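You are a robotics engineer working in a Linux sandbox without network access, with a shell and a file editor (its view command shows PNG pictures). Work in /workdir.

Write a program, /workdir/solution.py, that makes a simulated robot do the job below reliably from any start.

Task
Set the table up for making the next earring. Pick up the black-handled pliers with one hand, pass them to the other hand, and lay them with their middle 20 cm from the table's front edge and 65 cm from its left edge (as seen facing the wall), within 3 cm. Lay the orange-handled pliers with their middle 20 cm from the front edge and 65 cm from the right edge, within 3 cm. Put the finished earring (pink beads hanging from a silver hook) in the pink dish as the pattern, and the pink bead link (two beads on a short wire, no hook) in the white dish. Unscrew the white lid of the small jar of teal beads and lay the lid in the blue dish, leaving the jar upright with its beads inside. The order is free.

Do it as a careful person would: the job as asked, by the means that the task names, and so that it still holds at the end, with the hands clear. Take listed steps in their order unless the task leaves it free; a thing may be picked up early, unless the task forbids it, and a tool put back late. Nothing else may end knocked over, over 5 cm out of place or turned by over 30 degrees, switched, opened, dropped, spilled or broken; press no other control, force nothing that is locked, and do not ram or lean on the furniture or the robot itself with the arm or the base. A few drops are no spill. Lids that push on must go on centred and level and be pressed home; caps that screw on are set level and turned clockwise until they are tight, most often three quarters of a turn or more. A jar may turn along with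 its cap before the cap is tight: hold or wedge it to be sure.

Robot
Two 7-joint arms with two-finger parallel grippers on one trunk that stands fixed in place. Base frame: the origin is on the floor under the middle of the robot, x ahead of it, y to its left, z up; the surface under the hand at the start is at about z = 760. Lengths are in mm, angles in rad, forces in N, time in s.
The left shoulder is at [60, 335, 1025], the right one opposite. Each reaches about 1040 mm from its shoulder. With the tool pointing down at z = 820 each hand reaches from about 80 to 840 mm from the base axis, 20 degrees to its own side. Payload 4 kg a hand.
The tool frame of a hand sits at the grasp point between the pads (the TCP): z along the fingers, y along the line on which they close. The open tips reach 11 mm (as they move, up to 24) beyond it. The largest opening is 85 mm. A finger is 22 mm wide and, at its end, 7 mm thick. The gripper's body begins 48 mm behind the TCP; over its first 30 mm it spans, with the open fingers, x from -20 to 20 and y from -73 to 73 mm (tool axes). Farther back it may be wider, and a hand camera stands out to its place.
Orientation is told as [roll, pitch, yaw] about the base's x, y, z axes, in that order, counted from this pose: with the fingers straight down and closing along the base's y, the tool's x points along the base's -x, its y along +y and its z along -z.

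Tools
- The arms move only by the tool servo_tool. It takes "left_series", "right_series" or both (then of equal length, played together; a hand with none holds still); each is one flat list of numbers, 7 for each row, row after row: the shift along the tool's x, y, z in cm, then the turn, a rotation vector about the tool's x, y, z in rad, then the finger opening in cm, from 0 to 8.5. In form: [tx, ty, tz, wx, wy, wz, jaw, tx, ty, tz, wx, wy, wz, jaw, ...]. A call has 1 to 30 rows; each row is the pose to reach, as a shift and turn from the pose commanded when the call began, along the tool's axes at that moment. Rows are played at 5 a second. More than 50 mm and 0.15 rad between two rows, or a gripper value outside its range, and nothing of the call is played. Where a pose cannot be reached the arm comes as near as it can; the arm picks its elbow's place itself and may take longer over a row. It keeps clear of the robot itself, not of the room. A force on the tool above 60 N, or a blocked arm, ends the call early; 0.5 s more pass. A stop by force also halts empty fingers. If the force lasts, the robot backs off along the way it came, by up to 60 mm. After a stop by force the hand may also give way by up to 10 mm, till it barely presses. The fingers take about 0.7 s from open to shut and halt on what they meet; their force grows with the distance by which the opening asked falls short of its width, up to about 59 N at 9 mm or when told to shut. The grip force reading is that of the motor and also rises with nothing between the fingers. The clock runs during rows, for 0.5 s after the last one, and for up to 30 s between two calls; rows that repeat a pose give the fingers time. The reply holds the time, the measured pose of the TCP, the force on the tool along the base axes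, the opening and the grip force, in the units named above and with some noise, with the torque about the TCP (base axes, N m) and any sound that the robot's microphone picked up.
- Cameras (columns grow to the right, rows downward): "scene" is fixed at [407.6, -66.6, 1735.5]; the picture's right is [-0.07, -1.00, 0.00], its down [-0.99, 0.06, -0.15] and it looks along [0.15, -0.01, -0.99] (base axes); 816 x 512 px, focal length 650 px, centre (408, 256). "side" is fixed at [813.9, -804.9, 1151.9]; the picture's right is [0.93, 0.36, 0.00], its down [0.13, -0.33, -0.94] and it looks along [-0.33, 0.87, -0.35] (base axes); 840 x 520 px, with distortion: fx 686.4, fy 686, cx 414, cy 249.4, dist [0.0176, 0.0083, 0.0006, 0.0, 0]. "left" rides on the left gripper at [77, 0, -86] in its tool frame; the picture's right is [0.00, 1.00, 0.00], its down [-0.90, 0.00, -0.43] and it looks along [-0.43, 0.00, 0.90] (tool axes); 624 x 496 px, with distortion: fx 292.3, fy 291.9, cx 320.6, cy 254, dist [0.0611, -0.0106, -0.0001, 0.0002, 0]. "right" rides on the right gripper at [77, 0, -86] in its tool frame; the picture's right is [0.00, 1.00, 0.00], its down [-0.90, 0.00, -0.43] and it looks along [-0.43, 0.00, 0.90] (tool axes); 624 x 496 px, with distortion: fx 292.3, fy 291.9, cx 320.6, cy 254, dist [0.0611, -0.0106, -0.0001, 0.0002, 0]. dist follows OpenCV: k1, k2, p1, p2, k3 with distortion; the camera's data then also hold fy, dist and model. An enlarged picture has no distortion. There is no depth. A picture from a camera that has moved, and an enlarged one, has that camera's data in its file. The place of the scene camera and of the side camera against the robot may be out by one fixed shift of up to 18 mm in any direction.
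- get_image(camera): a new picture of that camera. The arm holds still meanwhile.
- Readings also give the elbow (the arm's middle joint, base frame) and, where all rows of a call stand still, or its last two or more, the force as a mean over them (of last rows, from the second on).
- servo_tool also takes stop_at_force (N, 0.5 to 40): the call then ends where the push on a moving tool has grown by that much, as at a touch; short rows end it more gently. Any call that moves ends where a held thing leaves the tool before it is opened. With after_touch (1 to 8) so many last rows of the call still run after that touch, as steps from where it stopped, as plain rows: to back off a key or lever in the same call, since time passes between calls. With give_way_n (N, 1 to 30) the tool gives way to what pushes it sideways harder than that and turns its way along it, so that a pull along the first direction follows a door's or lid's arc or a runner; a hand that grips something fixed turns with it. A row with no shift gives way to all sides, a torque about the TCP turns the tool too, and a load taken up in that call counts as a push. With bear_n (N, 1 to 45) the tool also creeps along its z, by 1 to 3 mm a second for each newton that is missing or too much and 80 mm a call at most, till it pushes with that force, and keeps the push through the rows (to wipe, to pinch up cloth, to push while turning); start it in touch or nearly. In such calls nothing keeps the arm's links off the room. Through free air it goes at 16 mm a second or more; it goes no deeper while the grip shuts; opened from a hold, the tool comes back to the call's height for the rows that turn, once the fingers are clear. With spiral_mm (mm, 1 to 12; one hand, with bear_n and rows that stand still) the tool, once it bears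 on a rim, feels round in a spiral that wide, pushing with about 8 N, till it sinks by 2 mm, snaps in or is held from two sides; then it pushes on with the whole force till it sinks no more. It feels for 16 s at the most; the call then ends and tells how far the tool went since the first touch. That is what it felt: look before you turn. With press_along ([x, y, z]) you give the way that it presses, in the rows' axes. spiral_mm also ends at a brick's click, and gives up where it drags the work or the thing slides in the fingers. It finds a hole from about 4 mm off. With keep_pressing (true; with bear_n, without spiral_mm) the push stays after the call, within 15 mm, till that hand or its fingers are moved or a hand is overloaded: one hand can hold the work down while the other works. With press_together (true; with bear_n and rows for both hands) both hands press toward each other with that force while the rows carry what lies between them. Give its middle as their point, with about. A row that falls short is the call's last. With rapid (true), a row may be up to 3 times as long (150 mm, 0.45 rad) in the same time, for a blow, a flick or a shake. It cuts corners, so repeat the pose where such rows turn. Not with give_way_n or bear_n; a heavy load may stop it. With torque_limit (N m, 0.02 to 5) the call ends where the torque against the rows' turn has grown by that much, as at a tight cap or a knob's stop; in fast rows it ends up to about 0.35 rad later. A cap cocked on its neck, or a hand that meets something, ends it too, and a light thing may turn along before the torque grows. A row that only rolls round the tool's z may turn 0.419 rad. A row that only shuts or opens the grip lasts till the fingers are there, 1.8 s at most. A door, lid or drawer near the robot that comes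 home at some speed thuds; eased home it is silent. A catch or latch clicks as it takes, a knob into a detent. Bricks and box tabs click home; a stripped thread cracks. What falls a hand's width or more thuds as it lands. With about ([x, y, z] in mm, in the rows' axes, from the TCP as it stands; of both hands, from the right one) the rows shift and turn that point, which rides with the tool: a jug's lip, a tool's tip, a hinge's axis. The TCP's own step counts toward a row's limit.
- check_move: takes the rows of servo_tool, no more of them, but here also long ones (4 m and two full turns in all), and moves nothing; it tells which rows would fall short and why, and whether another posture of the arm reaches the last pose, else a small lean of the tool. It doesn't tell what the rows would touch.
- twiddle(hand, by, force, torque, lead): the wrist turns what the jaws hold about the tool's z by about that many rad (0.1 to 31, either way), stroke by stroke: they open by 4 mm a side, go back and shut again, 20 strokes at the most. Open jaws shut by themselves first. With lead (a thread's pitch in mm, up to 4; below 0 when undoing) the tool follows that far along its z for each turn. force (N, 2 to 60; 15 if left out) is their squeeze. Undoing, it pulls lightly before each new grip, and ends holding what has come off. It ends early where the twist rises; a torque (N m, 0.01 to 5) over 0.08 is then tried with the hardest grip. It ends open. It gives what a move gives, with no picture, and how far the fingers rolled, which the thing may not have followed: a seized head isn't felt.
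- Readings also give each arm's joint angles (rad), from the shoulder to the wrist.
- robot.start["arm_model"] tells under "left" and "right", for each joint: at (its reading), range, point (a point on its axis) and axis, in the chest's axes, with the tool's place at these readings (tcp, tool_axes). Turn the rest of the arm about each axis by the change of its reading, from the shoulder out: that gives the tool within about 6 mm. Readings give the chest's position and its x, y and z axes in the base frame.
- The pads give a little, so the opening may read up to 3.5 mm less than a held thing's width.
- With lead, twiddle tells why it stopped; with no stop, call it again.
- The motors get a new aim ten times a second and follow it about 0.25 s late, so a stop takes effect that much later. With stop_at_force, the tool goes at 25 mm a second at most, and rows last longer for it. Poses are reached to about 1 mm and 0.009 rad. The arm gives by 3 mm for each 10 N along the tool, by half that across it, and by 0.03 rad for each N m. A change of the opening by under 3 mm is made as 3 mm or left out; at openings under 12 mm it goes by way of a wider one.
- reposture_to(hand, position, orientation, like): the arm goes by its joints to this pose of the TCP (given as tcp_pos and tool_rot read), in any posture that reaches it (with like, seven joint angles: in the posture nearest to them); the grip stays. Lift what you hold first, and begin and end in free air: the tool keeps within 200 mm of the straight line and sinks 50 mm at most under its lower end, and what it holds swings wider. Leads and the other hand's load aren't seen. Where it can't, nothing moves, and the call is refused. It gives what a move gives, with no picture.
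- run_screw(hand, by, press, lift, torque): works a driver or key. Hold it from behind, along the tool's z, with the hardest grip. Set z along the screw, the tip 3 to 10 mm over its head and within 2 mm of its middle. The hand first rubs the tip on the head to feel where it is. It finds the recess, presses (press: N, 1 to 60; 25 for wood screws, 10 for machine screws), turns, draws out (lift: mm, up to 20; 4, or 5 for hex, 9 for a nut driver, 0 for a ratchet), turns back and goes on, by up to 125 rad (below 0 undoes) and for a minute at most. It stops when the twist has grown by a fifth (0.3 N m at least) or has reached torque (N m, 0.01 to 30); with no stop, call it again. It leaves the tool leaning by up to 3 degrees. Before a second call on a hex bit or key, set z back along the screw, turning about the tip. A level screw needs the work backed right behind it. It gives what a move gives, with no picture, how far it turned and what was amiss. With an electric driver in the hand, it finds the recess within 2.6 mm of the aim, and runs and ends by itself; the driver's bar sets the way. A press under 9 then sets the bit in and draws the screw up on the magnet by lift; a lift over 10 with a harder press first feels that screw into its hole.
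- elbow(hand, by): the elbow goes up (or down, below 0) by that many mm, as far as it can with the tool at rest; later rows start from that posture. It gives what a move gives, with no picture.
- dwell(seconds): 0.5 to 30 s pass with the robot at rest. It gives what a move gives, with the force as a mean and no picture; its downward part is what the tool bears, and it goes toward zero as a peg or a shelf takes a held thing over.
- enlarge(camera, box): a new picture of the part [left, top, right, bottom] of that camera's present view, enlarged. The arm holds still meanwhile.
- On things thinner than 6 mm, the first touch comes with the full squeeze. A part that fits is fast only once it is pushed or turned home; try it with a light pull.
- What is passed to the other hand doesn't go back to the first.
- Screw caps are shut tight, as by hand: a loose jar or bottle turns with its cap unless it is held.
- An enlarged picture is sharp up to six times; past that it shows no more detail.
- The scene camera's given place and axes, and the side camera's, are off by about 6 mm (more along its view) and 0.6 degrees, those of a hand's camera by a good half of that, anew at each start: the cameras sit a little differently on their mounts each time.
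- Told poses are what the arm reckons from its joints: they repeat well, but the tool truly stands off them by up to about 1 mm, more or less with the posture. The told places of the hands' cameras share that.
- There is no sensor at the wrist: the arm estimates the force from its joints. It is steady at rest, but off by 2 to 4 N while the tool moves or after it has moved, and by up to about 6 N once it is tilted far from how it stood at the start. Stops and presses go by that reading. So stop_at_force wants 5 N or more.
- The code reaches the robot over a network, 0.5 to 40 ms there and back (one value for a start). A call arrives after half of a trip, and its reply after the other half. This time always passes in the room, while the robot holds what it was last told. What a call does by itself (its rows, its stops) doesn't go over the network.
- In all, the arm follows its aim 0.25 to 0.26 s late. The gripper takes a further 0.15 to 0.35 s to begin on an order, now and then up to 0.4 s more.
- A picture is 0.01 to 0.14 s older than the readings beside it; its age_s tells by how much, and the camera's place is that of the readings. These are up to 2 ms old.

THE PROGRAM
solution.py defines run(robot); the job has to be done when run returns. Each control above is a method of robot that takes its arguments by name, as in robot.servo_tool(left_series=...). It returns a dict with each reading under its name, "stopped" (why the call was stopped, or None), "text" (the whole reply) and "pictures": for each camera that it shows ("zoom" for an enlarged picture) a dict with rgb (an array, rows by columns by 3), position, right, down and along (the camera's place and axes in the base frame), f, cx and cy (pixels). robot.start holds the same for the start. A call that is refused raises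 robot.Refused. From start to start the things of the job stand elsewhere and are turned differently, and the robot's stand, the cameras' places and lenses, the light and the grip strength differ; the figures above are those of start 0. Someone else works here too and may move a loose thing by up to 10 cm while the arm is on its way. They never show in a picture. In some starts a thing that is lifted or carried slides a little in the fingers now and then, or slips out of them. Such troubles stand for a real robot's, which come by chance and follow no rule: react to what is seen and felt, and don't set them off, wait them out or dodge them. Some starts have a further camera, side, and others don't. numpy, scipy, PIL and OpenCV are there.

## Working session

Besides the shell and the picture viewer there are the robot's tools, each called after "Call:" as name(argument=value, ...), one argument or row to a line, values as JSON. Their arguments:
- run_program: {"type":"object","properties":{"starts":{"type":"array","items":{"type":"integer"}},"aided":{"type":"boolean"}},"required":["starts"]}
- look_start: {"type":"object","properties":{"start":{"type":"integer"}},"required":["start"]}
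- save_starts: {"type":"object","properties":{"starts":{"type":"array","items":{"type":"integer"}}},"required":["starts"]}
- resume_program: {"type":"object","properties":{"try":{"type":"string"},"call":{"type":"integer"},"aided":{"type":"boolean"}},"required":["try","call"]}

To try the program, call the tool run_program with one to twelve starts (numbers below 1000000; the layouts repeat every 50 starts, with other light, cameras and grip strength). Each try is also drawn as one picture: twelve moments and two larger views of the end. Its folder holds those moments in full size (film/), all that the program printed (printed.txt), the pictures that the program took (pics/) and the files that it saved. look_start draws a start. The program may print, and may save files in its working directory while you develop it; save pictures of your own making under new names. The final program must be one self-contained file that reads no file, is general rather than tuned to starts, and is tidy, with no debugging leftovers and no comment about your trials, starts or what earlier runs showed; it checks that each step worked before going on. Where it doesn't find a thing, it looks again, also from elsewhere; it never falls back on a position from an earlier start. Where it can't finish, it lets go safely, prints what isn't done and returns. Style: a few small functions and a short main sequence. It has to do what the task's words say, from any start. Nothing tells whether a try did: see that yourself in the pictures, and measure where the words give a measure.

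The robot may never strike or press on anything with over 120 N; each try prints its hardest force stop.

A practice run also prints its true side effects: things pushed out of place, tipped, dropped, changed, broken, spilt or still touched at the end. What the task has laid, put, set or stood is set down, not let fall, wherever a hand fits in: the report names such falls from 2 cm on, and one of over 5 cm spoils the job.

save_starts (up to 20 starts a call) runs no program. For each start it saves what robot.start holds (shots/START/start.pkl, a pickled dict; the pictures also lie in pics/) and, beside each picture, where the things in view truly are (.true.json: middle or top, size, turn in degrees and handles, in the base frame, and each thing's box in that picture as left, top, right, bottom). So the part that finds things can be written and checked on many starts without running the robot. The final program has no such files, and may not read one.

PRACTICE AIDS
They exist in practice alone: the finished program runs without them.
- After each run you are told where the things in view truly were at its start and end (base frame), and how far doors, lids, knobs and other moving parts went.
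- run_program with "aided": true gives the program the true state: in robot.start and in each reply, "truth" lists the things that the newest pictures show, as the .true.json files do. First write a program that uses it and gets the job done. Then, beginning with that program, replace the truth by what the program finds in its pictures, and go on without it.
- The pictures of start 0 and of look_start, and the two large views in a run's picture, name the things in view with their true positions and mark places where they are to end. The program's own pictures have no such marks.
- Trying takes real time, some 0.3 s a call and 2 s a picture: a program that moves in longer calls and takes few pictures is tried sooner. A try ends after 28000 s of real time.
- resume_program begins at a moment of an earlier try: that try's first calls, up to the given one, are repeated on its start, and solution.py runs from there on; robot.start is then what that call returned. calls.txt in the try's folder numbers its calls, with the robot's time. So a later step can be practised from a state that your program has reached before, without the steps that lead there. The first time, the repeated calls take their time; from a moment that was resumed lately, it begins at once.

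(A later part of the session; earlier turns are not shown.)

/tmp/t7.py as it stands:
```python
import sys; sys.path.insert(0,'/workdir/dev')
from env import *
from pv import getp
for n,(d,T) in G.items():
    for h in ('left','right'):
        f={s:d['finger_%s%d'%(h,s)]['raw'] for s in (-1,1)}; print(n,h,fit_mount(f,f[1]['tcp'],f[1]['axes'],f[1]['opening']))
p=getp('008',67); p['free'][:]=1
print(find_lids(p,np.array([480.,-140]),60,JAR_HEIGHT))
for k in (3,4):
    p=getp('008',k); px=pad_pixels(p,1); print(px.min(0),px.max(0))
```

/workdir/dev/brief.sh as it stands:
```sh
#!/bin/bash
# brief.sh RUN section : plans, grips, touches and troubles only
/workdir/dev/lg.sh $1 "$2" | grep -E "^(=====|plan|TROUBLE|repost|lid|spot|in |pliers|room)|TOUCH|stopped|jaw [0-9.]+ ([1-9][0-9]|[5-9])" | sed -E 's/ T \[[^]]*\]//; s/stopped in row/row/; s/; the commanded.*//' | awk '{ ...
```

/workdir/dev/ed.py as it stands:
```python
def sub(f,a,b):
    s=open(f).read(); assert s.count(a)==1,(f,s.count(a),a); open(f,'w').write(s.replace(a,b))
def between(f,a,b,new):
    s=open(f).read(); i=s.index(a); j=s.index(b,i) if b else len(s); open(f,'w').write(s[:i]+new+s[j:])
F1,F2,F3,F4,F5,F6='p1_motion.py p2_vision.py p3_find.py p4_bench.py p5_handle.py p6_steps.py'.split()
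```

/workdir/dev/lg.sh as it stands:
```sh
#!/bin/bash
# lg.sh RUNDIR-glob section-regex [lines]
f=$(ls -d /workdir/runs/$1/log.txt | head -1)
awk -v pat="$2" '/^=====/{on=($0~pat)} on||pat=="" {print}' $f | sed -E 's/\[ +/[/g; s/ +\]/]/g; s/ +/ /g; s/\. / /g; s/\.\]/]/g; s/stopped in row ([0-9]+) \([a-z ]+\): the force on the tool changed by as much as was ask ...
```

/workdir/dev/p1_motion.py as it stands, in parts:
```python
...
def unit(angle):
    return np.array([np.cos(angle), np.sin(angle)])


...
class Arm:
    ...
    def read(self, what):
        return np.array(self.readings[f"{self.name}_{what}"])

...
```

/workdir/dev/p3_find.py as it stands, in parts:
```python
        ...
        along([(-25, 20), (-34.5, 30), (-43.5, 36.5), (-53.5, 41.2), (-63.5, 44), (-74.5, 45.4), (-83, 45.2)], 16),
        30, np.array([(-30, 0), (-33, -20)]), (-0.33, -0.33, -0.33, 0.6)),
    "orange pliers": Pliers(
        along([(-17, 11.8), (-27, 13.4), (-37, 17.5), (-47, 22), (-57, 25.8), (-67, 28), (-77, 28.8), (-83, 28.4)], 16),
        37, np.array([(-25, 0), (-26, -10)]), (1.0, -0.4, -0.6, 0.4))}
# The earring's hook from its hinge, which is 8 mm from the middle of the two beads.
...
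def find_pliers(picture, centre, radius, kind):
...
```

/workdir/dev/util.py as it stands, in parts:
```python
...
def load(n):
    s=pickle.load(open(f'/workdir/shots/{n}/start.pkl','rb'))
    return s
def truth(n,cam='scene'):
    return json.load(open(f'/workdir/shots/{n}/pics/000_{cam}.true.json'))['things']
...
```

```bash
cd /workdir/dev; grep -n "=====" ../runs/014_start7/log.txt; C=150 ./brief.sh 014_start7 "unscrew" | head -40; ls ../runs/014_start7 | head -20; ls ../runs/014_start7/film
```

```text
27:===== put the earring in the pink dish
567:===== put the bead link in the white dish
607:===== lay the orange pliers
643:===== pass and lay the black pliers
695:===== unscrew the lid and lay it in the blue dish
766:===== put the earring in the pink dish
1325:===== put the bead link in the white dish
1334:===== lay the orange pliers
1340:===== pass and lay the black pliers
1412:===== unscrew the lid and lay it in the blue dish
===== unscrew the lid and lay it in the blue dish
spot blue dish [([452.8, 181.3], 0, 0.62)]
spot jar [([480.6, -88.5], 0, 0.7)]
plan 0.23 left [-5.5 0 2] [0 0.95 46 66] [480.6 -88.5] -75
spot jar [([480.0, -88.3], 0, 0.67)]
plan 0.22 left [-5.5 0 2] [0 0.95 46 66] [480 -88.3] -75
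 677.2 left [476.1 -71.7 784.1] [0 0 0] [-75 54 0] F [-1.4 1.7 2.2] jaw 44.5 42.3 [-2.11 1.29 2.67] 
lid [(array([-1.1, -1.1]), np.float32(0.53170156))]
 689.6 right [478.7 -94.6 836.8] [0.4 -0.1 0.8] [77 34 -0] F [1.5 -1.7 0] jaw 44.7 44.3 [-1.54 1.33 2.42] 
 694.0 right [483.5 -93.7 840.9] [0.2 -0.1 -10.3] [134 34 0] F [4.2 -2.8 -0.5] jaw 44.7 44.2 [-1.07 1.7 2.81] TOUCH 8 
 704.0 right [482.5 -94.4 840.5] [-0.4 -0.5 -10.7] [134 34 1] F [2.6 -2.4 -0.9] jaw 44.5 54.4 [-1.07 1.7 2.81] TOUCH 7 
 714.3 right [482.1 -94.1 842.2] [-0.2 0.1 -9.3] [134 34 -1] F [-0.4 -2.3 -1.6] jaw 44.5 48.1 [-1.08 1.69 2.82] TOUCH 9 
 724.5 right [482.3 -93.8 843.2] [-0.1 0.2 -8.7] [134 34 -1] F [2.1 -3.2 -0.8] jaw 44.5 48.5 [-1.08 1.7 2.81] TOUCH 9 
plan 0.78 right [-2 0 3] [0 0.6 45 57] [452.8 181.3] 75
 748.0 right [422.5 67.3 885.3] [0.4 0.6 0.3] [75 34 -0] F [-0.7 -2.9 1.7] jaw 43.9 46.4 [-1.54 1.04 1.94] 
spot blue dish [([451.4, 180.7], 0, 0.62)]
plan 0.94 right [-2 0 3] [0 0.6 45 57] [451.4 180.7] 90
 750.0 right [452.1 175.2 885.7] [0.7 -0.3 -1.5] [90 34 0] F [-0.7 0 0.8] jaw 43.9 46.7 [-1.45 1.19 1.8] 
spot blue dish [([449.9, 180.7], 0, 0.62)]
lid in dish [(array([-0.3, -3.3]), np.float32(0.7403945))]
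===== unscrew the lid and lay it in the blue dish
spot blue dish [([449.6, 180.3], 0, 0.62)]
lid in dish [(array([0.4, -2.7]), np.float32(0.7436416))]
calls.txt
film
film.png
log.txt
p001.pkl
p002.pkl
p003.pkl
p004.pkl
p005.pkl
p006.pkl
p007.pkl
p008.pkl
p009.pkl
p010.pkl
p011.pkl
p012.pkl
p013.pkl
p014.pkl
p015.pkl
p016.pkl
00_0s.png
01_44s.png
02_88s.png
03_177s.png
04_273s.png
05_413s.png
06_557s.png
07_692s.png
08_811s.png
09_1045s.png
10_1176s.png
11_1329s.png
```

```bash
cd /workdir/dev; sed -n 688,800p ../runs/014_start7/log.txt | sed -E 's/\[ +/[/g; s/ +\]/]/g; s/ +/ /g; s/\. / /g; s/\.\]/]/g; s/ T \[[^]]*\]//' | cut -c1-140 | grep -vE "^ [0-9.]+ right \[4[78]" ; cat pv.py
```

```text
 657.6 left [447.4 280.8 787.7] [-0.1 0.1 0] [64 37 -0] F [-0.2 -0.9 -0.8] jaw 18.7 0.1 [-2.73 -0.41 1.11] 
 658.9 left [447.2 281 873] [-0.2 0.2 0.3] [64 37 -0] F [0.3 -1.8 -1.1] jaw 18.7 0.1 [-2.68 -0.63 1.19] 
 660.4 left [384.3 171 869.1] [-0.7 -0.4 -0.9] [54 20 0] F [-2 -1.9 2.1] jaw 84.8 0.0 [-2.88 -0.68 1.38] 
pic 191
glance left [433 237] [('blue dish', [451.9, 181.1], 0.61)]
spot black pliers [([432.1, 239.1], -151, 0.92)]
pliers off by 24.0350697225976
===== unscrew the lid and lay it in the blue dish
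 662.0 left [397.5 121.8 870.3] [0.7 0.4 0.3] [47 20 0] F [0.1 0.2 0.2] jaw 84.8 0.0 [-2.89 -0.72 1.44] 
pic 192
glance left [452 181] [('blue dish', [452.8, 181.3], 0.62)]
spot blue dish [([452.8, 181.3], 0, 0.62)]
 666.7 left [454.2 47.1 870.8] [0.7 0.4 0.8] [-80 43 -0] F [-1.3 -0.8 3] jaw 84.8 0.2 [-1.5 1.11 2.49] 
pic 193
glance left [478 -95] [('white dish', [437.9, -181.6], 0.62)]
spot jar [([480.6, -88.5], 0, 0.7)]
plan 0.23 left [-5.5 0 2] [0 0.95 46 66] [480.6 -88.5] -75
 668.5 left [441.5 55.3 869.7] [-0.4 -0.5 -0.3] [-75 43 0] F [0 0.3 1.3] jaw 84.8 0.0 [-1.59 1.08 2.53] 
pic 194
glance left [481 -88] [('white dish', [438.4, -181.8], 0.59)]
spot jar [([480.0, -88.3], 0, 0.67)]
plan 0.22 left [-5.5 0 2] [0 0.95 46 66] [480 -88.3] -75
 670.8 left [474.8 -72.5 867.8] [-0.9 -0.3 -0.7] [-75 54 0] F [-1.4 0.4 0.2] jaw 66.0 0.1 [-1.94 1.15 2.53] 
 675.3 left [476.1 -71.7 784.1] [0.4 0.5 0.6] [-75 54 0] F [-1.8 1.5 2.4] jaw 66.0 0.0 [-2.11 1.29 2.67] 
 677.2 left [476.1 -71.7 784.1] [0 0 0] [-75 54 0] F [-1.4 1.7 2.2] jaw 44.5 42.3 [-2.11 1.29 2.67] 
 682.5 right [503.4 -223.6 929] [-0.2 -0.3 -0.2] [91 34 0] F [-0.2 -0.2 -0.7] jaw 85.3 0.1 [-1.21 1.77 2.58] 
 683.6 right [510.8 -201.1 919] [0.6 -0.2 0] [105 35 -0] F [-0.4 -2.5 -1.9] jaw 85.3 0.0 [-1.15 1.78 2.66] 
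pic 195
lid [(array([-1.1, -1.1]), np.float32(0.53170156))]
 736.3 right [494.6 -106.2 896.5] [-0.1 -0.8 -0.1] [134 34 -0] F [1.1 -1.1 0.3] jaw 44.5 48.9 [-1.03 1.8 2.75] 
 737.8 right [522.8 -212.2 895.6] [-0.3 0.3 -0.9] [134 34 -0] F [1 -1.8 1.9] jaw 44.5 47.9 [-0.92 1.84 2.88] 
plan 0.78 right [-2 0 3] [0 0.6 45 57] [452.8 181.3] 75
 739.5 left [475.2 -73.8 799.2] [0 0.1 0] [-74 57 -2] F [0.7 -0.4 0.7] jaw 58.5 0.0 [-2.09 1.35 2.67] 
 740.8 left [475.3 -73.6 870] [0.1 0.2 0] [-74 57 -2] F [-0.3 -0.2 0.6] jaw 58.5 0.1 [-1.97 1.27 2.53] 
 745.7 left [428.8 570.1 1039.3] [-1.2 0.1 -0.7] [69 25 -0] F [-1.4 -0.7 -0.4] jaw 85.3 0.0 [-2.41 -1.06 1.79] 
 748.0 right [422.5 67.3 885.3] [0.4 0.6 0.3] [75 34 -0] F [-0.7 -2.9 1.7] jaw 43.9 46.4 [-1.54 1.04 1.94] 
pic 196
glance right [453 181] [('blue dish', [451.4, 180.7], 0.62)]
spot blue dish [([451.4, 180.7], 0, 0.62)]
plan 0.94 right [-2 0 3] [0 0.6 45 57] [451.4 180.7] 90
 750.0 right [452.1 175.2 885.7] [0.7 -0.3 -1.5] [90 34 0] F [-0.7 0 0.8] jaw 43.9 46.7 [-1.45 1.19 1.8] 
 750.9 right [451.4 175.3 842.4] [0 -0.2 0.2] [90 34 0] F [-1.7 -1.6 0] jaw 43.9 47.2 [-1.52 1.16 1.88] 
 754.8 right [451.4 176.2 797.5] [0 0.7 1] [90 34 0] F [-0.8 -0.5 -0.4] jaw 43.9 47.4 [-1.61 1.12 1.97] 
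 756.5 right [451.2 176 796.3] [-0.2 -0.2 -1.2] [90 34 0] F [-1.3 -0.7 -0.1] jaw 49.7 0.2 [-1.61 1.12 1.97] 
 757.8 right [451.2 175.7 881.7] [0 -0.3 0.4] [90 34 0] F [-3.3 -2.6 -1.5] jaw 49.9 0.1 [-1.45 1.18 1.81] 
 762.8 right [428.1 -470.7 1038.3] [-1.9 -0.7 -1.7] [-69 25 0] F [1.7 0.2 1.3] jaw 84.8 0.0 [-0.74 1.21 -0.08] 
 763.5 right [430.6 -470.3 1039.9] [0.6 -0.3 -0.1] [-69 25 -0] F [0.5 -0.3 0.2] jaw 84.8 0.1 [-0.73 1.22 -0.08] 
 766.9 left [396.4 120.6 870.8] [0.2 -0.4 0.8] [47 20 0] F [-0.4 -2.7 1] jaw 85.3 0.1 [-2.15 -1.17 0.65] 
pic 197
glance left [451 181] [('blue dish', [449.9, 180.7], 0.62)]
spot blue dish [([449.9, 180.7], 0, 0.62)]
pic 198
lid in dish [(array([-0.3, -3.3]), np.float32(0.7403945))]
===== put the earring in the pink dish
 770.6 left [431 570.8 1039.2] [1 0.8 -0.8] [68 25 -0] F [-0.6 -1.7 1.1] jaw 85.3 0.0 [-2.4 -1.06 1.8] 
pic 199
 777.5 right [433.8 -273.4 870.2] [-0.1 0.4 0.2] [90 20 -0] F [-1.1 -0.4 -1.1] jaw 84.8 0.0 [-0.85 1.08 2.49] 
 778.2 right [433.9 -273.6 870.4] [-0 0.2 0.4] [90 20 -0] F [-1.2 -0.4 -1] jaw 84.8 0.1 [-0.85 1.08 2.49] 
pic 200
glance right [434 -192] [('white dish', [434.9, -186.8], 0.71)]
spot earring []
 780.9 right [274.3 -85.7 869.8] [1 0.7 -0.2] [131 20 -0] F [1.2 -3.1 -0.4] jaw 84.8 0.1 [-0.72 0.92 2.47] 
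pic 201
glance right [220 -26] []
spot earring []
 782.2 right [255.8 -71.7 869.6] [-0.6 -0.1 -0.4] [135 20 0] F [2 -0.7 -0.5] jaw 84.8 0.1 [-0.72 0.92 2.48] 
pic 202
glance right [198 -14] []
spot earring []
 783.6 right [251 -54.2 870.7] [0.6 0.2 0.7] [138 20 -0] F [-0.7 -1.5 -0.6] jaw 84.8 0.0 [-0.72 0.91 2.45] 
pic 203
glance right [190 0] []
spot earring []
check right right hand would fall short: row 5, 6, 7, 8, 9, 10, 11 (row 5: joint 3, 7 at its end (1 is at the shoulder); short by 36.0 mm an
 788.9 right [391.7 -381.2 1003.2] [0.1 -0.3 -0.5] [-24 24 -0] F [-0.2 -0.9 0.2] jaw 84.8 0.1 [0.37 0.7 -0.65] 
 790.8 right [430 -470.2 1039.5] [0 -0.2 -0.5] [-69 25 0] F [-0.5 -1.3 -0.7] jaw 84.8 0.0 [0.34 0.95 -1.17] 
 793.7 left [385.6 190.5 869.4] [-1.8 0.3 -0.6] [57 20 -0] F [-0.3 -1.2 -0.8] jaw 85.3 0.1 [-2.17 -1.1 0.56] 
pic 204
glance left [432 258] [('blue dish', [449.3, 180.7], 0.54)]
spot earring []
 796.7 left [561.9 269.9 870] [1 0.8 0] [-7 20 -0] F [-0.4 -1.6 1.5] jaw 85.3 0.0 [-1.8 -0.97 2.05] 
pic 205
glance left [642 258] []
spot earring []
 798.8 left [742.9 268.7 870.1] [-0.4 -0.3 0.1] [-5 31 0] F [-1.6 -0.8 1.8] jaw 85.3 0.1 [-1.63 -0.91 2.17] 
pic 206
glance left [852 258] []
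spot earring []
import sys,glob,pickle,cv2,numpy as np
sys.path.insert(0,'/workdir/dev')
from util import save,montage,small
def getp(run,k):
    p=pickle.load(open(glob.glob(f'/workdir/runs/{run}/p{int(k):03d}.pkl')[0],'rb'))
    p['rgb']=cv2.imdecode(p['rgb'],1)
    if 'free' in p: p['free']=cv2.imdecode(p['free'],0)
    return p
if __name__=='__main__':
    ims=[]; run=sys.argv[1]
    for k in sys.argv[3:]:
        if ':' in k: run,k=k.split(':')
        p=getp(run,k); im=p['rgb'].copy()
        if 'free' in p: im[cv2.morphologyEx(p['free'],cv2.MORPH_GRADIENT,np.ones((2,2)))>0]=(255,255,0)
        cv2.putText(im,k,(5,25),0,.8,(255,0,0),2); ims.append(small(im,float(sys.argv[2])))
    save('a',montage(ims,min(len(ims),int(1900/ims[0].shape[1]))))
```

```bash
cd /workdir/dev; python pv.py 014_start7 0.6 191 192 196 197 199 204; grep -n "^pic" ../runs/014_start7/log.txt | awk -F: '$1>1290 && $1<1350' | tr '\n' ' '
```

```text
1294:pic 335 1298:pic 336 1302:pic 337 1304:pic 338 1305:pic 339 1306:pic 340 1307:pic 341 1312:pic 342 1316:pic 343 1320:pic 344 1328:pic 345 1331:pic 346 1332:pic 347 1336:pic 348 1343:pic 349 1348:pic 350 
```

View /workdir/dev/view/a.png

```text
The path /workdir/dev/view/a.png does not exist. Please provide a valid path.
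```

```bash
cd /workdir/dev; cat util.py | head -20; ls /workdir/view
```

```text
import pickle, json, numpy as np, cv2
def load(n):
    s=pickle.load(open(f'/workdir/shots/{n}/start.pkl','rb'))
    return s
def truth(n,cam='scene'):
    return json.load(open(f'/workdir/shots/{n}/pics/000_{cam}.true.json'))['things']
def save(name,rgb):
    cv2.imwrite(f'/workdir/view/{name}.png',cv2.cvtColor(np.ascontiguousarray(rgb),cv2.COLOR_RGB2BGR))
def montage(ims,cols):
    h=max(i.shape[0] for i in ims); w=max(i.shape[1] for i in ims)
    rows=(len(ims)+cols-1)//cols
    out=np.zeros((rows*h,cols*w,3),np.uint8)
    for k,i in enumerate(ims):
        out[(k//cols)*h:(k//cols)*h+i.shape[0],(k%cols)*w:(k%cols)*w+i.shape[1]]=i
    return out
import glob
def rundir(k):
    return sorted(glob.glob(f'/workdir/runs/{k:03d}_*'))[0]
def pk(k,name):
    return pickle.load(open(glob.glob(rundir(k)+f'/**/{name}.pkl',recursive=True)[0],'rb'))
a.png
b.png
c.png
m0.png
m12.png
m16.png
m20.png
m24.png
m28.png
m32.png
m36.png
m4.png
m8.png
```

View /workdir/view/a.png

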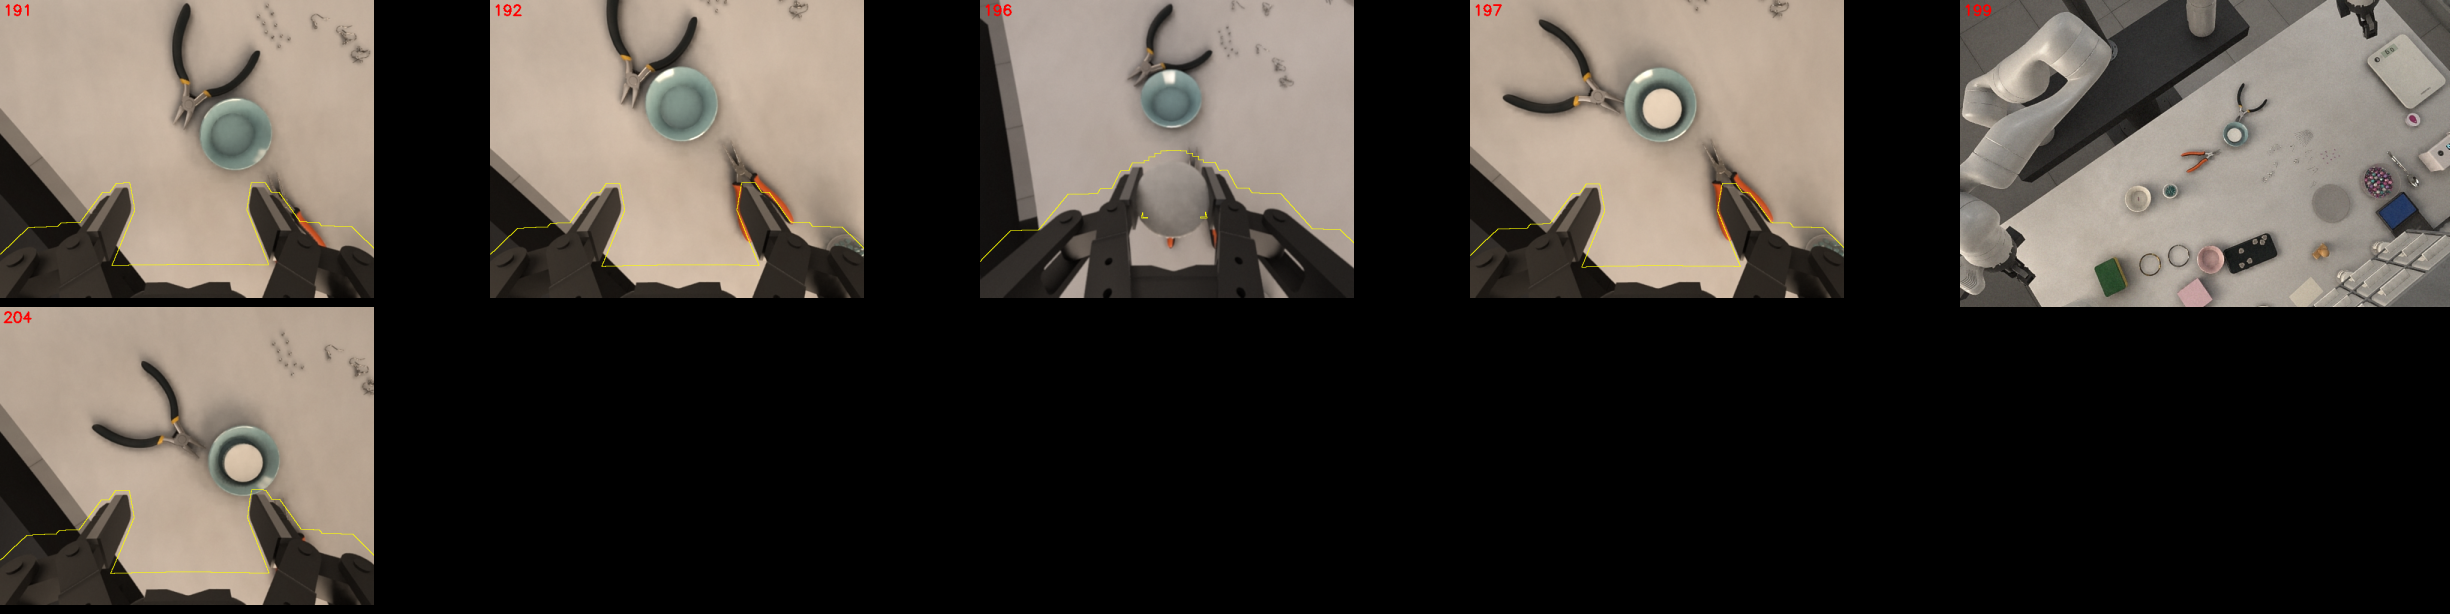

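```bash
cd /workdir/dev; for r in ../runs/014_* ../runs/013_*; do for s in earring link; do echo -n "$(basename $r) $s: "; W=220 ./lg.sh $(basename $r) $s | grep -E "TOUCH|^plan" | awk '/^plan/{for(i=1;i<=NF;i++) if($i ~ /^\[/){n++; if(n==2) t=$(i+1)}; n=0; next} /TOUCH/{split($0,a,"] \\["); split(a[2],b," "); split($0,c,"jaw "); split(c[2],d," "); printf "(tilt %s h %.1f jaw %s) ", t, b[3]-5.7, d[1]}'; echo; done; done
```

```text
014_start0 earring: (tilt 0.25 h 0.3 jaw 18.9) (tilt 0.35 h 16.3 jaw 5.6) 
014_start0 link: (tilt 0.25 h 0.1 jaw 13.6) (tilt 0.55 h 1.4 jaw 5.6) 
014_start1 earring: (tilt 0.35 h -0.1 jaw 19.7) (tilt 0.55 h 15.3 jaw 5.5) 
014_start1 link: (tilt 0 h -0.1 jaw 13.7) (tilt 0.15 h 0.5 jaw 5.5) 
014_start14 earring: (tilt 0 h -0.2 jaw 16.5) (tilt 0.55 h 7.2 jaw 5.5) 
014_start14 link: (tilt 0 h -0.5 jaw 14.0) (tilt 0.15 h 0.7 jaw 5.5) 
014_start16 earring: (tilt 0.75 h 1.7 jaw 4.8) 
014_start16 link: (tilt 0.15 h 0.0 jaw 13.7) (tilt 0.15 h 0.9 jaw 5.5) 
014_start17 earring: (tilt 0.15 h 2.4 jaw 21.2) (tilt 0.55 h -1.1 jaw 16.8) (tilt 0.55 h 1.3 jaw 5.6) 
014_start17 link: (tilt 0 h 0.4 jaw 14.0) (tilt 0.15 h 1.2 jaw 5.6) 
014_start19 earring: (tilt 0.65 h 1.0 jaw 5.5) 
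014_start19 link: (tilt 0 h -0.8 jaw 13.7) (tilt 0.15 h 0.3 jaw 5.5) 
014_start2 earring: (tilt 0.65 h 1.5 jaw 5.5) 
014_start2 link: (tilt 0 h -0.1 jaw 14.4) (tilt 0.15 h 1.1 jaw 5.5) 
014_start23 earring: (tilt 0.75 h -0.1 jaw 14.1) (tilt 0.75 h 17.3 jaw 5.7) 
014_start23 link: (tilt 0 h -0.3 jaw 13.5) (tilt 0.15 h 1.2 jaw 5.7) 
014_start24 earring: (tilt 0.55 h 1.1 jaw 5.6) 
014_start24 link: (tilt 0.25 h -1.3 jaw 14.0) (tilt 0.55 h 0.0 jaw 5.6) 
014_start7 earring: (tilt 0.65 h -0.1 jaw 18.7) (tilt 0.55 h 2.4 jaw 1.3) 
014_start7 link: (tilt 0 h 0.2 jaw 13.5) (tilt 0.15 h 1.0 jaw 5.7) 
013_start10 earring: 
013_start10 link: 
013_start21 earring: 
013_start21 link: 
013_start3 earring: 
013_start3 link: 
013_start33 earring: 
013_start33 link: 
013_start39 earring: 
013_start39 link: 
013_start4 earring: 
013_start4 link: 
013_start5 earring: 
013_start5 link: 
013_start6 earring: 
013_start6 link: 
```

```bash
cd /workdir/runs; ls 014_start24 | grep -v pkl; cat 014_start24/printed.txt | head; ls 014_start24/film 014_start24/pics | head -30; grep -E "corner|pliers off|spot (black|orange)" 014_start24/log.txt
```

```text
calls.txt
film
film.png
log.txt
pics
printed.txt
solution.py
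trouble: stopped in row 4 (right hand): the held thing left the tool;
014_start24/film:
00_0s.png
01_25s.png
02_40s.png
03_60s.png
04_86s.png
05_115s.png
06_145s.png
07_189s.png
08_233s.png
09_276s.png
10_344s.png
11_410s.png

014_start24/pics:
000_left.json
000_left.png
000_right.json
000_right.png
000_scene.json
000_scene.png
000_side.json
000_side.png
011_left.json
011_left.png
015_left.json
015_left.png
016_zoom.json
016_zoom.png
017_zoom.json
corner 1 [351.5 802. ] 0.6360954
corner 1 [349.  799.5] 0.61720186
corner -1 [ 351.5 -696.5] 0.9150263
corner -1 [ 350.5 -700.5] 0.8202245
spot orange pliers [([727.2, 3.1], 86, 0.89)]
spot orange pliers [([726.9, 3.4], 86, 0.88)]
spot orange pliers [([714.9, -4.8], 64, 0.89)]
spot orange pliers [([715.2, -4.9], 64, 0.88)]
spot orange pliers [([568.3, -34.5], 27, 0.89)]
pliers off by 5.768278391421402
spot black pliers [([859.8, 21.8], 24, 0.94)]
spot black pliers [([858.3, 18.7], 24, 0.86)]
spot black pliers [([569.7, 157.7], 15, 0.9)]
pliers off by 21.04470063814682
spot orange pliers [([568.2, -34.7], 27, 0.89)]
pliers off by 5.600936357425436
spot black pliers [([569.9, 157.9], 15, 0.9)]
pliers off by 20.86640977988185
```

```bash
cd /workdir/dev; python - <<'E'
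import json
t=json.load(open('/workdir/shots/24/pics/000_scene.true.json'))
print(t.keys())
for x in t['things']:
    if any(w in x['name'] for w in ('plier','table','earring','link','dish','jar','lid')): print(x)
E
cat t7.py | head -50; cat env.py
```

```text
dict_keys(['time_s', 'things'])
{'name': 'flat-nose pliers', 'centre': [839.0, -14.0, 765.0], 'size': [103.0, 94.0, 10.0], 'yaw': -90.0, 'tilt': 1, 'foot_top_z': [759.0, 771.0], 'box': [211, 256, 278, 298]}
{'name': 'work table', 'top': [750.0, 50.0, 760.0], 'size': [1440.0, 740.0], 'yaw': -90.0}
{'name': 'round-nose pliers', 'centre': [738.0, -22.0, 766.0], 'size': [129.0, 33.0, 12.0], 'yaw': -90.0, 'tilt': 0, 'foot_top_z': [760.0, 772.0], 'box': [295, 252, 310, 324]}
{'name': 'bead earring', 'centre': [650.0, -121.0, 761.0], 'size': [20.0, 20.0, 4.0], 'yaw': 127.0, 'tilt': 5, 'foot_top_z': [758.0, 764.0]}
{'name': 'sorting dish', 'centre': [729.0, -191.0, 772.0], 'size': [80.0, 78.0, 23.0], 'yaw': -23.0, 'tilt': 0, 'foot_top_z': [760.0, 783.0], 'box': [309, 179, 353, 220]}
{'name': 'bead link', 'centre': [794.0, 146.0, 763.0], 'size': [6.0, 18.0, 6.0], 'yaw': 114.0, 'tilt': 5, 'foot_top_z': [760.0, 766.0]}
{'name': 'sorting dish', 'centre': [605.0, -321.0, 772.0], 'size': [80.0, 78.0, 23.0], 'yaw': 142.0, 'tilt': 0, 'foot_top_z': [760.0, 783.0], 'box': [393, 132, 436, 172]}
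{'name': 'teal bead jar', 'centre': [580.0, -190.0, 789.0], 'size': [46.0, 46.0, 58.0], 'yaw': -90.0, 'tilt': 0, 'foot_top_z': [760.0, 818.0], 'box': [397, 219, 422, 235]}
{'name': 'sorting dish', 'centre': [556.0, 175.0, 772.0], 'size': [80.0, 78.0, 23.0], 'yaw': 113.0, 'tilt': 0, 'foot_top_z': [760.0, 783.0], 'box': [343, 401, 391, 451]}
{'name': 'jar lid', 'centre': [580.0, -190.0, 815.0], 'size': [45.0, 45.0, 12.0], 'yaw': -90.0, 'tilt': 0, 'foot_top_z': [809.0, 821.0], 'box': [397, 201, 423, 227]}
{'name': 'round-nose pliers handle', 'centre': [712.0, -26.0, 766.0], 'moves': 'turns', 'axis': [0.0, 0.0, 1.0], 'pivot': [728.0, 4.0, 766.0], 'now': -0.0, 'shut_open': [0.0, 15.0], 'box': [290, 261, 334, 322]}
exec(open('t6.py').read().split('for k in sorted(L)')[0])
name='black pliers'
b=Bench(R)
for T in ([650,150],):
  goal=np.array(T)+[-200.,100]
  for d in (52,58,65):
    out=[]
    for a in YAWS[::2]:
        b.places={'blue dish':Seen(goal+d*unit(a),0,1)}
        hold=handle_hold(name,-1,5,False,0.65,depth=3)._replace(opening=19)
        p=choose(b,[Plan(c,b.arms[0],hold,x,y,3) for c,x,y in layings(b,name,goal,SLACK)],0)
        out.append('%4.1f'%p.cost)
    print(T,d,*out)
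for hs,idx,tn in ((1,8,True),(1,10,False),(-1,8,True),(-1,10,False)):
  goal=np.array([450.,250])
  for d in (48,52):
    out=[]
    for a in YAWS[::2]:
        b.places={'blue dish':Seen(goal+d*unit(a),0,1)}
        hold=handle_hold(name,hs,idx,tn,0.3)._replace(opening=19)
        p=choose(b,[Plan(c,b.arms[0],hold,x,y,0) for c,x,y in layings(b,name,goal,SLACK)],0)
        out.append('%4.1f'%p.cost)
    print(hs,idx,tn,d,*out)
from util import *
import time
def logp(*a): print(*a)
exec(''.join(open(f'/workdir/dev/{f}').read() for f in sorted(__import__('os').listdir('/workdir/dev')) if f[0]=='p' and f[1].isdigit() and f.endswith('.py')))
log=lambda *a: None
G=gathered()
for n,(d,T) in G.items():
    M={}
    for h in ('left','right'):
        f={s:d['finger_%s%d'%(h,s)] for s in (-1,1)}; M[h]=fit_mount(f,f[1]['tcp'],f[1]['axes'],f[1]['opening'])
    for k,p in list(d.items()):
        if p['cam'] in M:
            q=remount(p,M[p['cam']]); q['raw']=p; q['free']=uncovered(q,p['tcp']+box_points(hand_boxes(p['opening'])+[-1.,1.],4)@p['axes'].T); d[k]=q
L=pickle.load(open('/workdir/dev/layouts.pkl','rb'))
np.set_printoptions(suppress=True,precision=2,linewidth=200)
```

```bash
cd /workdir/dev; python - <<'E'
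from util import *
import os
exec(open('p1_motion.py').read()+open('p2_vision.py').read()+open('p3_find.py').read())
log=lambda *a:None
for kind,nm in (('black pliers','flat-nose pliers'),('orange pliers','round-nose pliers')):
  rows=[]
  for n in range(40):
    if not os.path.exists(f'/workdir/shots/{n}'): continue
    T={}
    for cam in ('scene','left','right','side'):
        try:
            for t in truth(n,cam): T.setdefault(t['name'],t)
        except Exception: pass
    if nm not in T or nm+' handle' not in T: continue
    c=np.array(T[nm]['centre'][:2]); h=T[nm+' handle']; p=np.array(h['pivot'][:2]); hc=np.array(h['centre'][:2])
    s=load(n); pic=s['pictures']['scene']
    f=find_pliers(pic,p,120,kind)
    if not f: continue
    y=f[0].yaw
    R=np.array([unit(y),unit(y+np.pi/2)])
    rows.append((np.degrees(y)%90,np.degrees(y),*(R@(c-p)),*(R@(hc-p)),h['now'],T[nm]['yaw'],n))
  print(kind)
  for r in sorted(rows): print(np.round(r,0))
E
```

```text
black pliers
[ 23.  23. -33. -21. -22.  17.  -0. -90.  13.]
[ 23.  23. -33. -21. -22.  17.  -0. -90.  38.]
[ 23.  23. -33. -21. -22.  17.  -0. -90.   0.]
[ 24.  24. -33. -20. -22.  17.  -0. -90.  26.]
[ 25.  25. -33. -20. -22.  18.  -0. -90.   1.]
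orange pliers
[ 85.  85. -25. -12. -31.  13.  -0. -90.  34.]
[ 85.  85. -26. -12. -31.  12.  -0. -90.  32.]
[ 85.  85. -25. -12. -31.  13.  -0. -90.  21.]
[ 85.  85. -25. -12. -31.  14.  -0. -90.  39.]
[ 86.  86. -25. -12. -31.  14.  -0. -90.   9.]
[ 86.  86. -25. -12. -31.  14.  -0. -90.  24.]
[ 86.  86. -26. -12. -32.  14.  -0. -90.  33.]
[ 86.  86. -26. -12. -32.  14.  -0. -90.   1.]
[ 86.  86. -26. -12. -32.  14.  -0. -90.  37.]
[ 86.  86. -25. -12. -31.  14.  -0. -90.  17.]
[ 86.  86. -25. -12. -31.  14.  -0. -90.  26.]
[ 86.  86. -26. -12. -32.  14.  -0. -90.  20.]
[ 86.  86. -26. -12. -32.  14.  -0. -90.  13.]
[ 86.  86. -25. -12. -31.  14.  -0. -90.   8.]
[ 86.  86. -25. -12. -31.  14.  -0. -90.  19.]
[ 86.  86. -25. -12. -31.  14.  -0. -90.  23.]
[ 86.  86. -25. -12. -31.  14.  -0. -90.  27.]
[ 86.  86. -26. -12. -32.  14.  -0. -90.  14.]
[ 86.  86. -25. -12. -31.  14.  -0. -90.  38.]
[ 86.  86. -25. -12. -31.  14.  -0. -90.   0.]
[ 86.  86. -25. -12. -31.  14.  -0. -90.  18.]
[ 86.  86. -25. -12. -31.  14.  -0. -90.   7.]
[ 86.  86. -25. -12. -31.  14.  -0. -90.  15.]
[ 87.  87. -26. -12. -32.  14.  -0. -90.  28.]
```

```bash
cd /workdir/dev; python - <<'E'
import pickle,numpy as np
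L=pickle.load(open('layouts.pkl','rb'))
k=sorted(L)[0]; print(type(L[k]), len(L)); print(str(L[k])[:600])
E
cat t6.py | head -30
```

```text
<class 'dict'> 40
{'flat-nose pliers': [{'name': 'flat-nose pliers', 'centre': [839.0, -14.0, 765.0], 'size': [103.0, 94.0, 10.0], 'yaw': -90.0, 'tilt': 1, 'foot_top_z': [759.0, 771.0], 'box': [633, 322, 720, 352]}], 'work table': [{'name': 'work table', 'top': [750.0, 50.0, 760.0], 'size': [1440.0, 740.0], 'yaw': -90.0}], 'round-nose pliers': [{'name': 'round-nose pliers', 'centre': [638.0, -45.0, 766.0], 'size': [129.0, 33.0, 12.0], 'yaw': -90.0, 'tilt': 0, 'foot_top_z': [760.0, 772.0], 'box': [490, 298, 511, 346]}], 'sorting dish': [{'name': 'sorting dish', 'centre': [711.0, -134.0, 772.0], 'size': [80.0, 78
import pickle,json,glob,os,numpy as np,time
exec(''.join(open(f'/workdir/dev/{f}').read() for f in sorted(os.listdir('/workdir/dev')) if f[0]=='p' and f[1].isdigit() and f.endswith('.py')))
log=lambda *a: None
L=pickle.load(open('layouts.pkl','rb'))
class R: start=pickle.load(open('../shots/0/start.pkl','rb'))
for k in sorted(L):
    T=np.array(L[k]['work table'][0]['top'][:2]); b=Bench(R)
    ds=[np.array(d['centre'][:2]) for d in L[k]['sorting dish']]
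    for side,name in ((1,'black pliers'),(-1,'orange pliers')):
        goal=T+[-200,100*side]
        if min(np.linalg.norm(d-goal) for d in ds)>100: continue
        b.places={n:Seen(d,0,1) for n,d in zip(DISHES,ds)}; b.places['jar']=Seen(T+[-170,-240],0,1)
        room=min(c for c,_,_ in layings(b,name,goal,SLACK))
        dish=min(DISHES[:len(ds)],key=lambda n:np.linalg.norm(b.places[n].xy-goal)); xy=b.places[dish].xy
        d0=np.linalg.norm(xy-goal); out=[]
        for slid in (0,1):
            if slid:
                distance = min(75 - d0, 41)
                if d0>=65: break
                crowding = b.ground.crowding(xy, {n: s for n, s in b.places.items() if n != dish}); rim = above(DISH_RADIUS * unit(YAWS).T, 0)
                way=min(YAWS,key=lambda y: crowding(rim+[*(xy+distance*unit(y)),0])-np.linalg.norm(xy+distance*unit(y)-goal)/10)
                b.places[dish]=Seen(xy+distance*unit(way),0,1)
            for hs in (1,-1):
                hold=handle_hold(name,hs,5,False,0.65,depth=3)._replace(opening=19) if side==1 else handle_hold(name,hs,8,True,0.3)._replace(opening=19)
                t=time.time()
                p=choose(b,[Plan(c,b.arms[side<0],hold,x,y,3*(side==1)) for c,x,y in layings(b,name,goal,SLACK)],0)
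                out.append('%.1f(%.0f)'%(p.cost,miss(name,p.xy,p.yaw,goal)))
            out.append('|')
        print(k,name,'d %.0f room %.1f'%(d0,room),*out,'%.1fs'%(time.time()-t))
```

```bash
cd /workdir/dev; python - <<'E'
from ed import *
sub(F3,"np.array([(-30, 0), (-33, -20)])","np.array([(-30, 0), (-33, -21)])")
sub(F3,"np.array([(-25, 0), (-26, -10)])","np.array([(-25, 0), (-25.5, -12)])")
E
sed -i 's/distance = min(75 - d0, 41)/distance = min(DISH_CLEARANCE+5 - d0, 44)/; s/if d0>=65/if d0>=DISH_CLEARANCE/; s/^log=lambda \*a: None/log=lambda *a: None\nimport sys\nSLACK,DISH_CLEARANCE=map(float,sys.argv[1:3])/' t6.py; python t6.py 24 65; echo; python t6.py 22 72
```

```text
0 black pliers d 42 room 2.7 8.3(12) 8.4(12) | 1.0(23) 0.8(23) | 0.6s
1 black pliers d 15 room 8.1 8.6(17) 10.3(17) | 0.8(23) 1.2(24) | 0.6s
3 orange pliers d 95 room 0.0 0.2(6) 0.2(6) | 1.1s
4 black pliers d 65 room 0.2 0.4(15) 1.1(20) | 0.2(11) 0.9(15) | 0.9s
5 orange pliers d 87 room 0.0 0.2(6) 0.2(6) | 0.9s
7 black pliers d 69 room 0.1 0.5(12) 1.2(22) | 0.7s
8 orange pliers d 85 room 0.0 0.2(8) 0.3(6) | 0.8s
10 orange pliers d 31 room 8.0 8.7(16) 8.9(15) | 0.5(15) 0.5(6) | 1.2s
11 orange pliers d 53 room 0.2 0.9(21) 0.8(21) | 0.4(6) 0.4(8) | 1.4s
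13 orange pliers d 54 room 0.2 0.9(18) 1.1(23) | 0.2(12) 0.2(12) | 1.4s
14 black pliers d 60 room 0.3 0.5(17) 1.7(23) | 0.3(12) 1.2(21) | 1.1s
15 orange pliers d 28 room 8.0 8.3(12) 8.4(12) | 0.3(15) 0.3(12) | 0.8s
16 black pliers d 75 room 0.1 0.8(23) 0.5(15) | 0.6s
17 orange pliers d 24 room 8.0 8.6(14) 8.8(15) | 0.4(6) 0.3(8) | 0.8s
19 black pliers d 21 room 8.1 8.8(17) 9.8(11) | 0.9(17) 1.1(22) | 0.6s
20 orange pliers d 69 room 0.0 0.2(6) 0.2(6) | 1.1s
22 black pliers d 33 room 8.1 8.2(11) 8.7(19) | 0.2(11) 0.6(17) | 0.6s
23 orange pliers d 91 room 0.0 0.2(6) 0.1(6) | 0.8s
24 black pliers d 26 room 8.1 8.3(15) 9.0(23) | 0.2(11) 1.1(19) | 0.6s
26 orange pliers d 29 room 8.0 8.2(8) 8.2(12) | 0.2(6) 0.2(8) | 0.8s
27 orange pliers d 82 room 0.0 0.2(6) 0.2(6) | 0.8s
29 black pliers d 64 room 0.2 0.6(15) 2.8(21) | 0.5(11) 1.2(21) | 0.6s
31 black pliers d 99 room 0.1 0.2(11) 0.2(11) | 0.6s
35 orange pliers d 26 room 8.0 8.3(12) 8.4(12) | 0.2(6) 0.1(6) | 0.8s
37 black pliers d 75 room 0.1 0.3(11) 0.6(21) | 0.6s
38 orange pliers d 69 room 0.0 0.6(16) 0.5(8) | 1.2s

0 black pliers d 42 room 8.1 8.3(12) 8.4(12) | 0.8(19) 0.6(19) | 0.7s
1 black pliers d 15 room 8.1 8.8(19) 10.4(16) | 0.9(17) 1.6(22) | 0.6s
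3 orange pliers d 95 room 0.0 0.2(6) 0.2(6) | 1.2s
4 black pliers d 65 room 0.2 0.4(15) 1.1(19) | 0.3(11) 0.7(15) | 0.6s
5 orange pliers d 87 room 0.0 0.2(6) 0.2(6) | 0.8s
7 black pliers d 69 room 0.1 0.6(12) 1.2(21) | 0.4(11) 0.6(18) | 0.6s
8 orange pliers d 85 room 0.0 0.2(8) 0.3(6) | 0.8s
10 orange pliers d 31 room 8.0 8.8(11) 8.9(14) | 0.4(8) 0.5(8) | 1.2s
11 orange pliers d 53 room 0.3 1.0(21) 0.9(20) | 0.4(8) 0.4(6) | 0.9s
13 orange pliers d 54 room 0.3 0.9(17) 1.2(21) | 0.2(6) 0.2(6) | 0.8s
14 black pliers d 60 room 0.3 0.5(17) 1.9(22) | 0.3(12) 0.8(12) | 0.7s
15 orange pliers d 28 room 8.0 8.3(11) 8.4(11) | 0.2(11) 0.2(10) | 0.8s
16 black pliers d 75 room 0.1 1.0(21) 0.6(17) | 0.7s
17 orange pliers d 24 room 8.0 8.7(13) 8.8(11) | 0.4(6) 0.3(8) | 1.2s
19 black pliers d 21 room 8.1 8.9(15) 9.8(11) | 1.0(15) 1.2(21) | 0.9s
20 orange pliers d 69 room 0.0 0.2(6) 0.2(6) | 0.2(6) 0.2(6) | 0.8s
22 black pliers d 33 room 8.1 8.2(11) 8.7(18) | 0.2(11) 0.5(12) | 0.6s
23 orange pliers d 91 room 0.0 0.2(6) 0.1(6) | 0.8s
24 black pliers d 26 room 8.1 8.3(12) 9.1(22) | 0.2(11) 1.3(20) | 0.6s
26 orange pliers d 29 room 8.0 8.2(8) 8.2(11) | 0.2(6) 0.2(6) | 0.8s
27 orange pliers d 82 room 0.0 0.2(6) 0.2(6) | 0.8s
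29 black pliers d 64 room 0.2 0.6(15) 3.0(22) | 0.5(11) 0.8(20) | 0.6s
31 black pliers d 99 room 0.1 0.3(11) 0.2(11) | 0.6s
35 orange pliers d 26 room 8.0 8.3(11) 8.4(11) | 0.2(6) 0.1(6) | 0.8s
37 black pliers d 75 room 0.1 0.3(11) 0.7(15) | 0.6s
38 orange pliers d 69 room 0.0 0.6(16) 0.5(8) | 0.4(8) 0.5(8) | 0.8s
```

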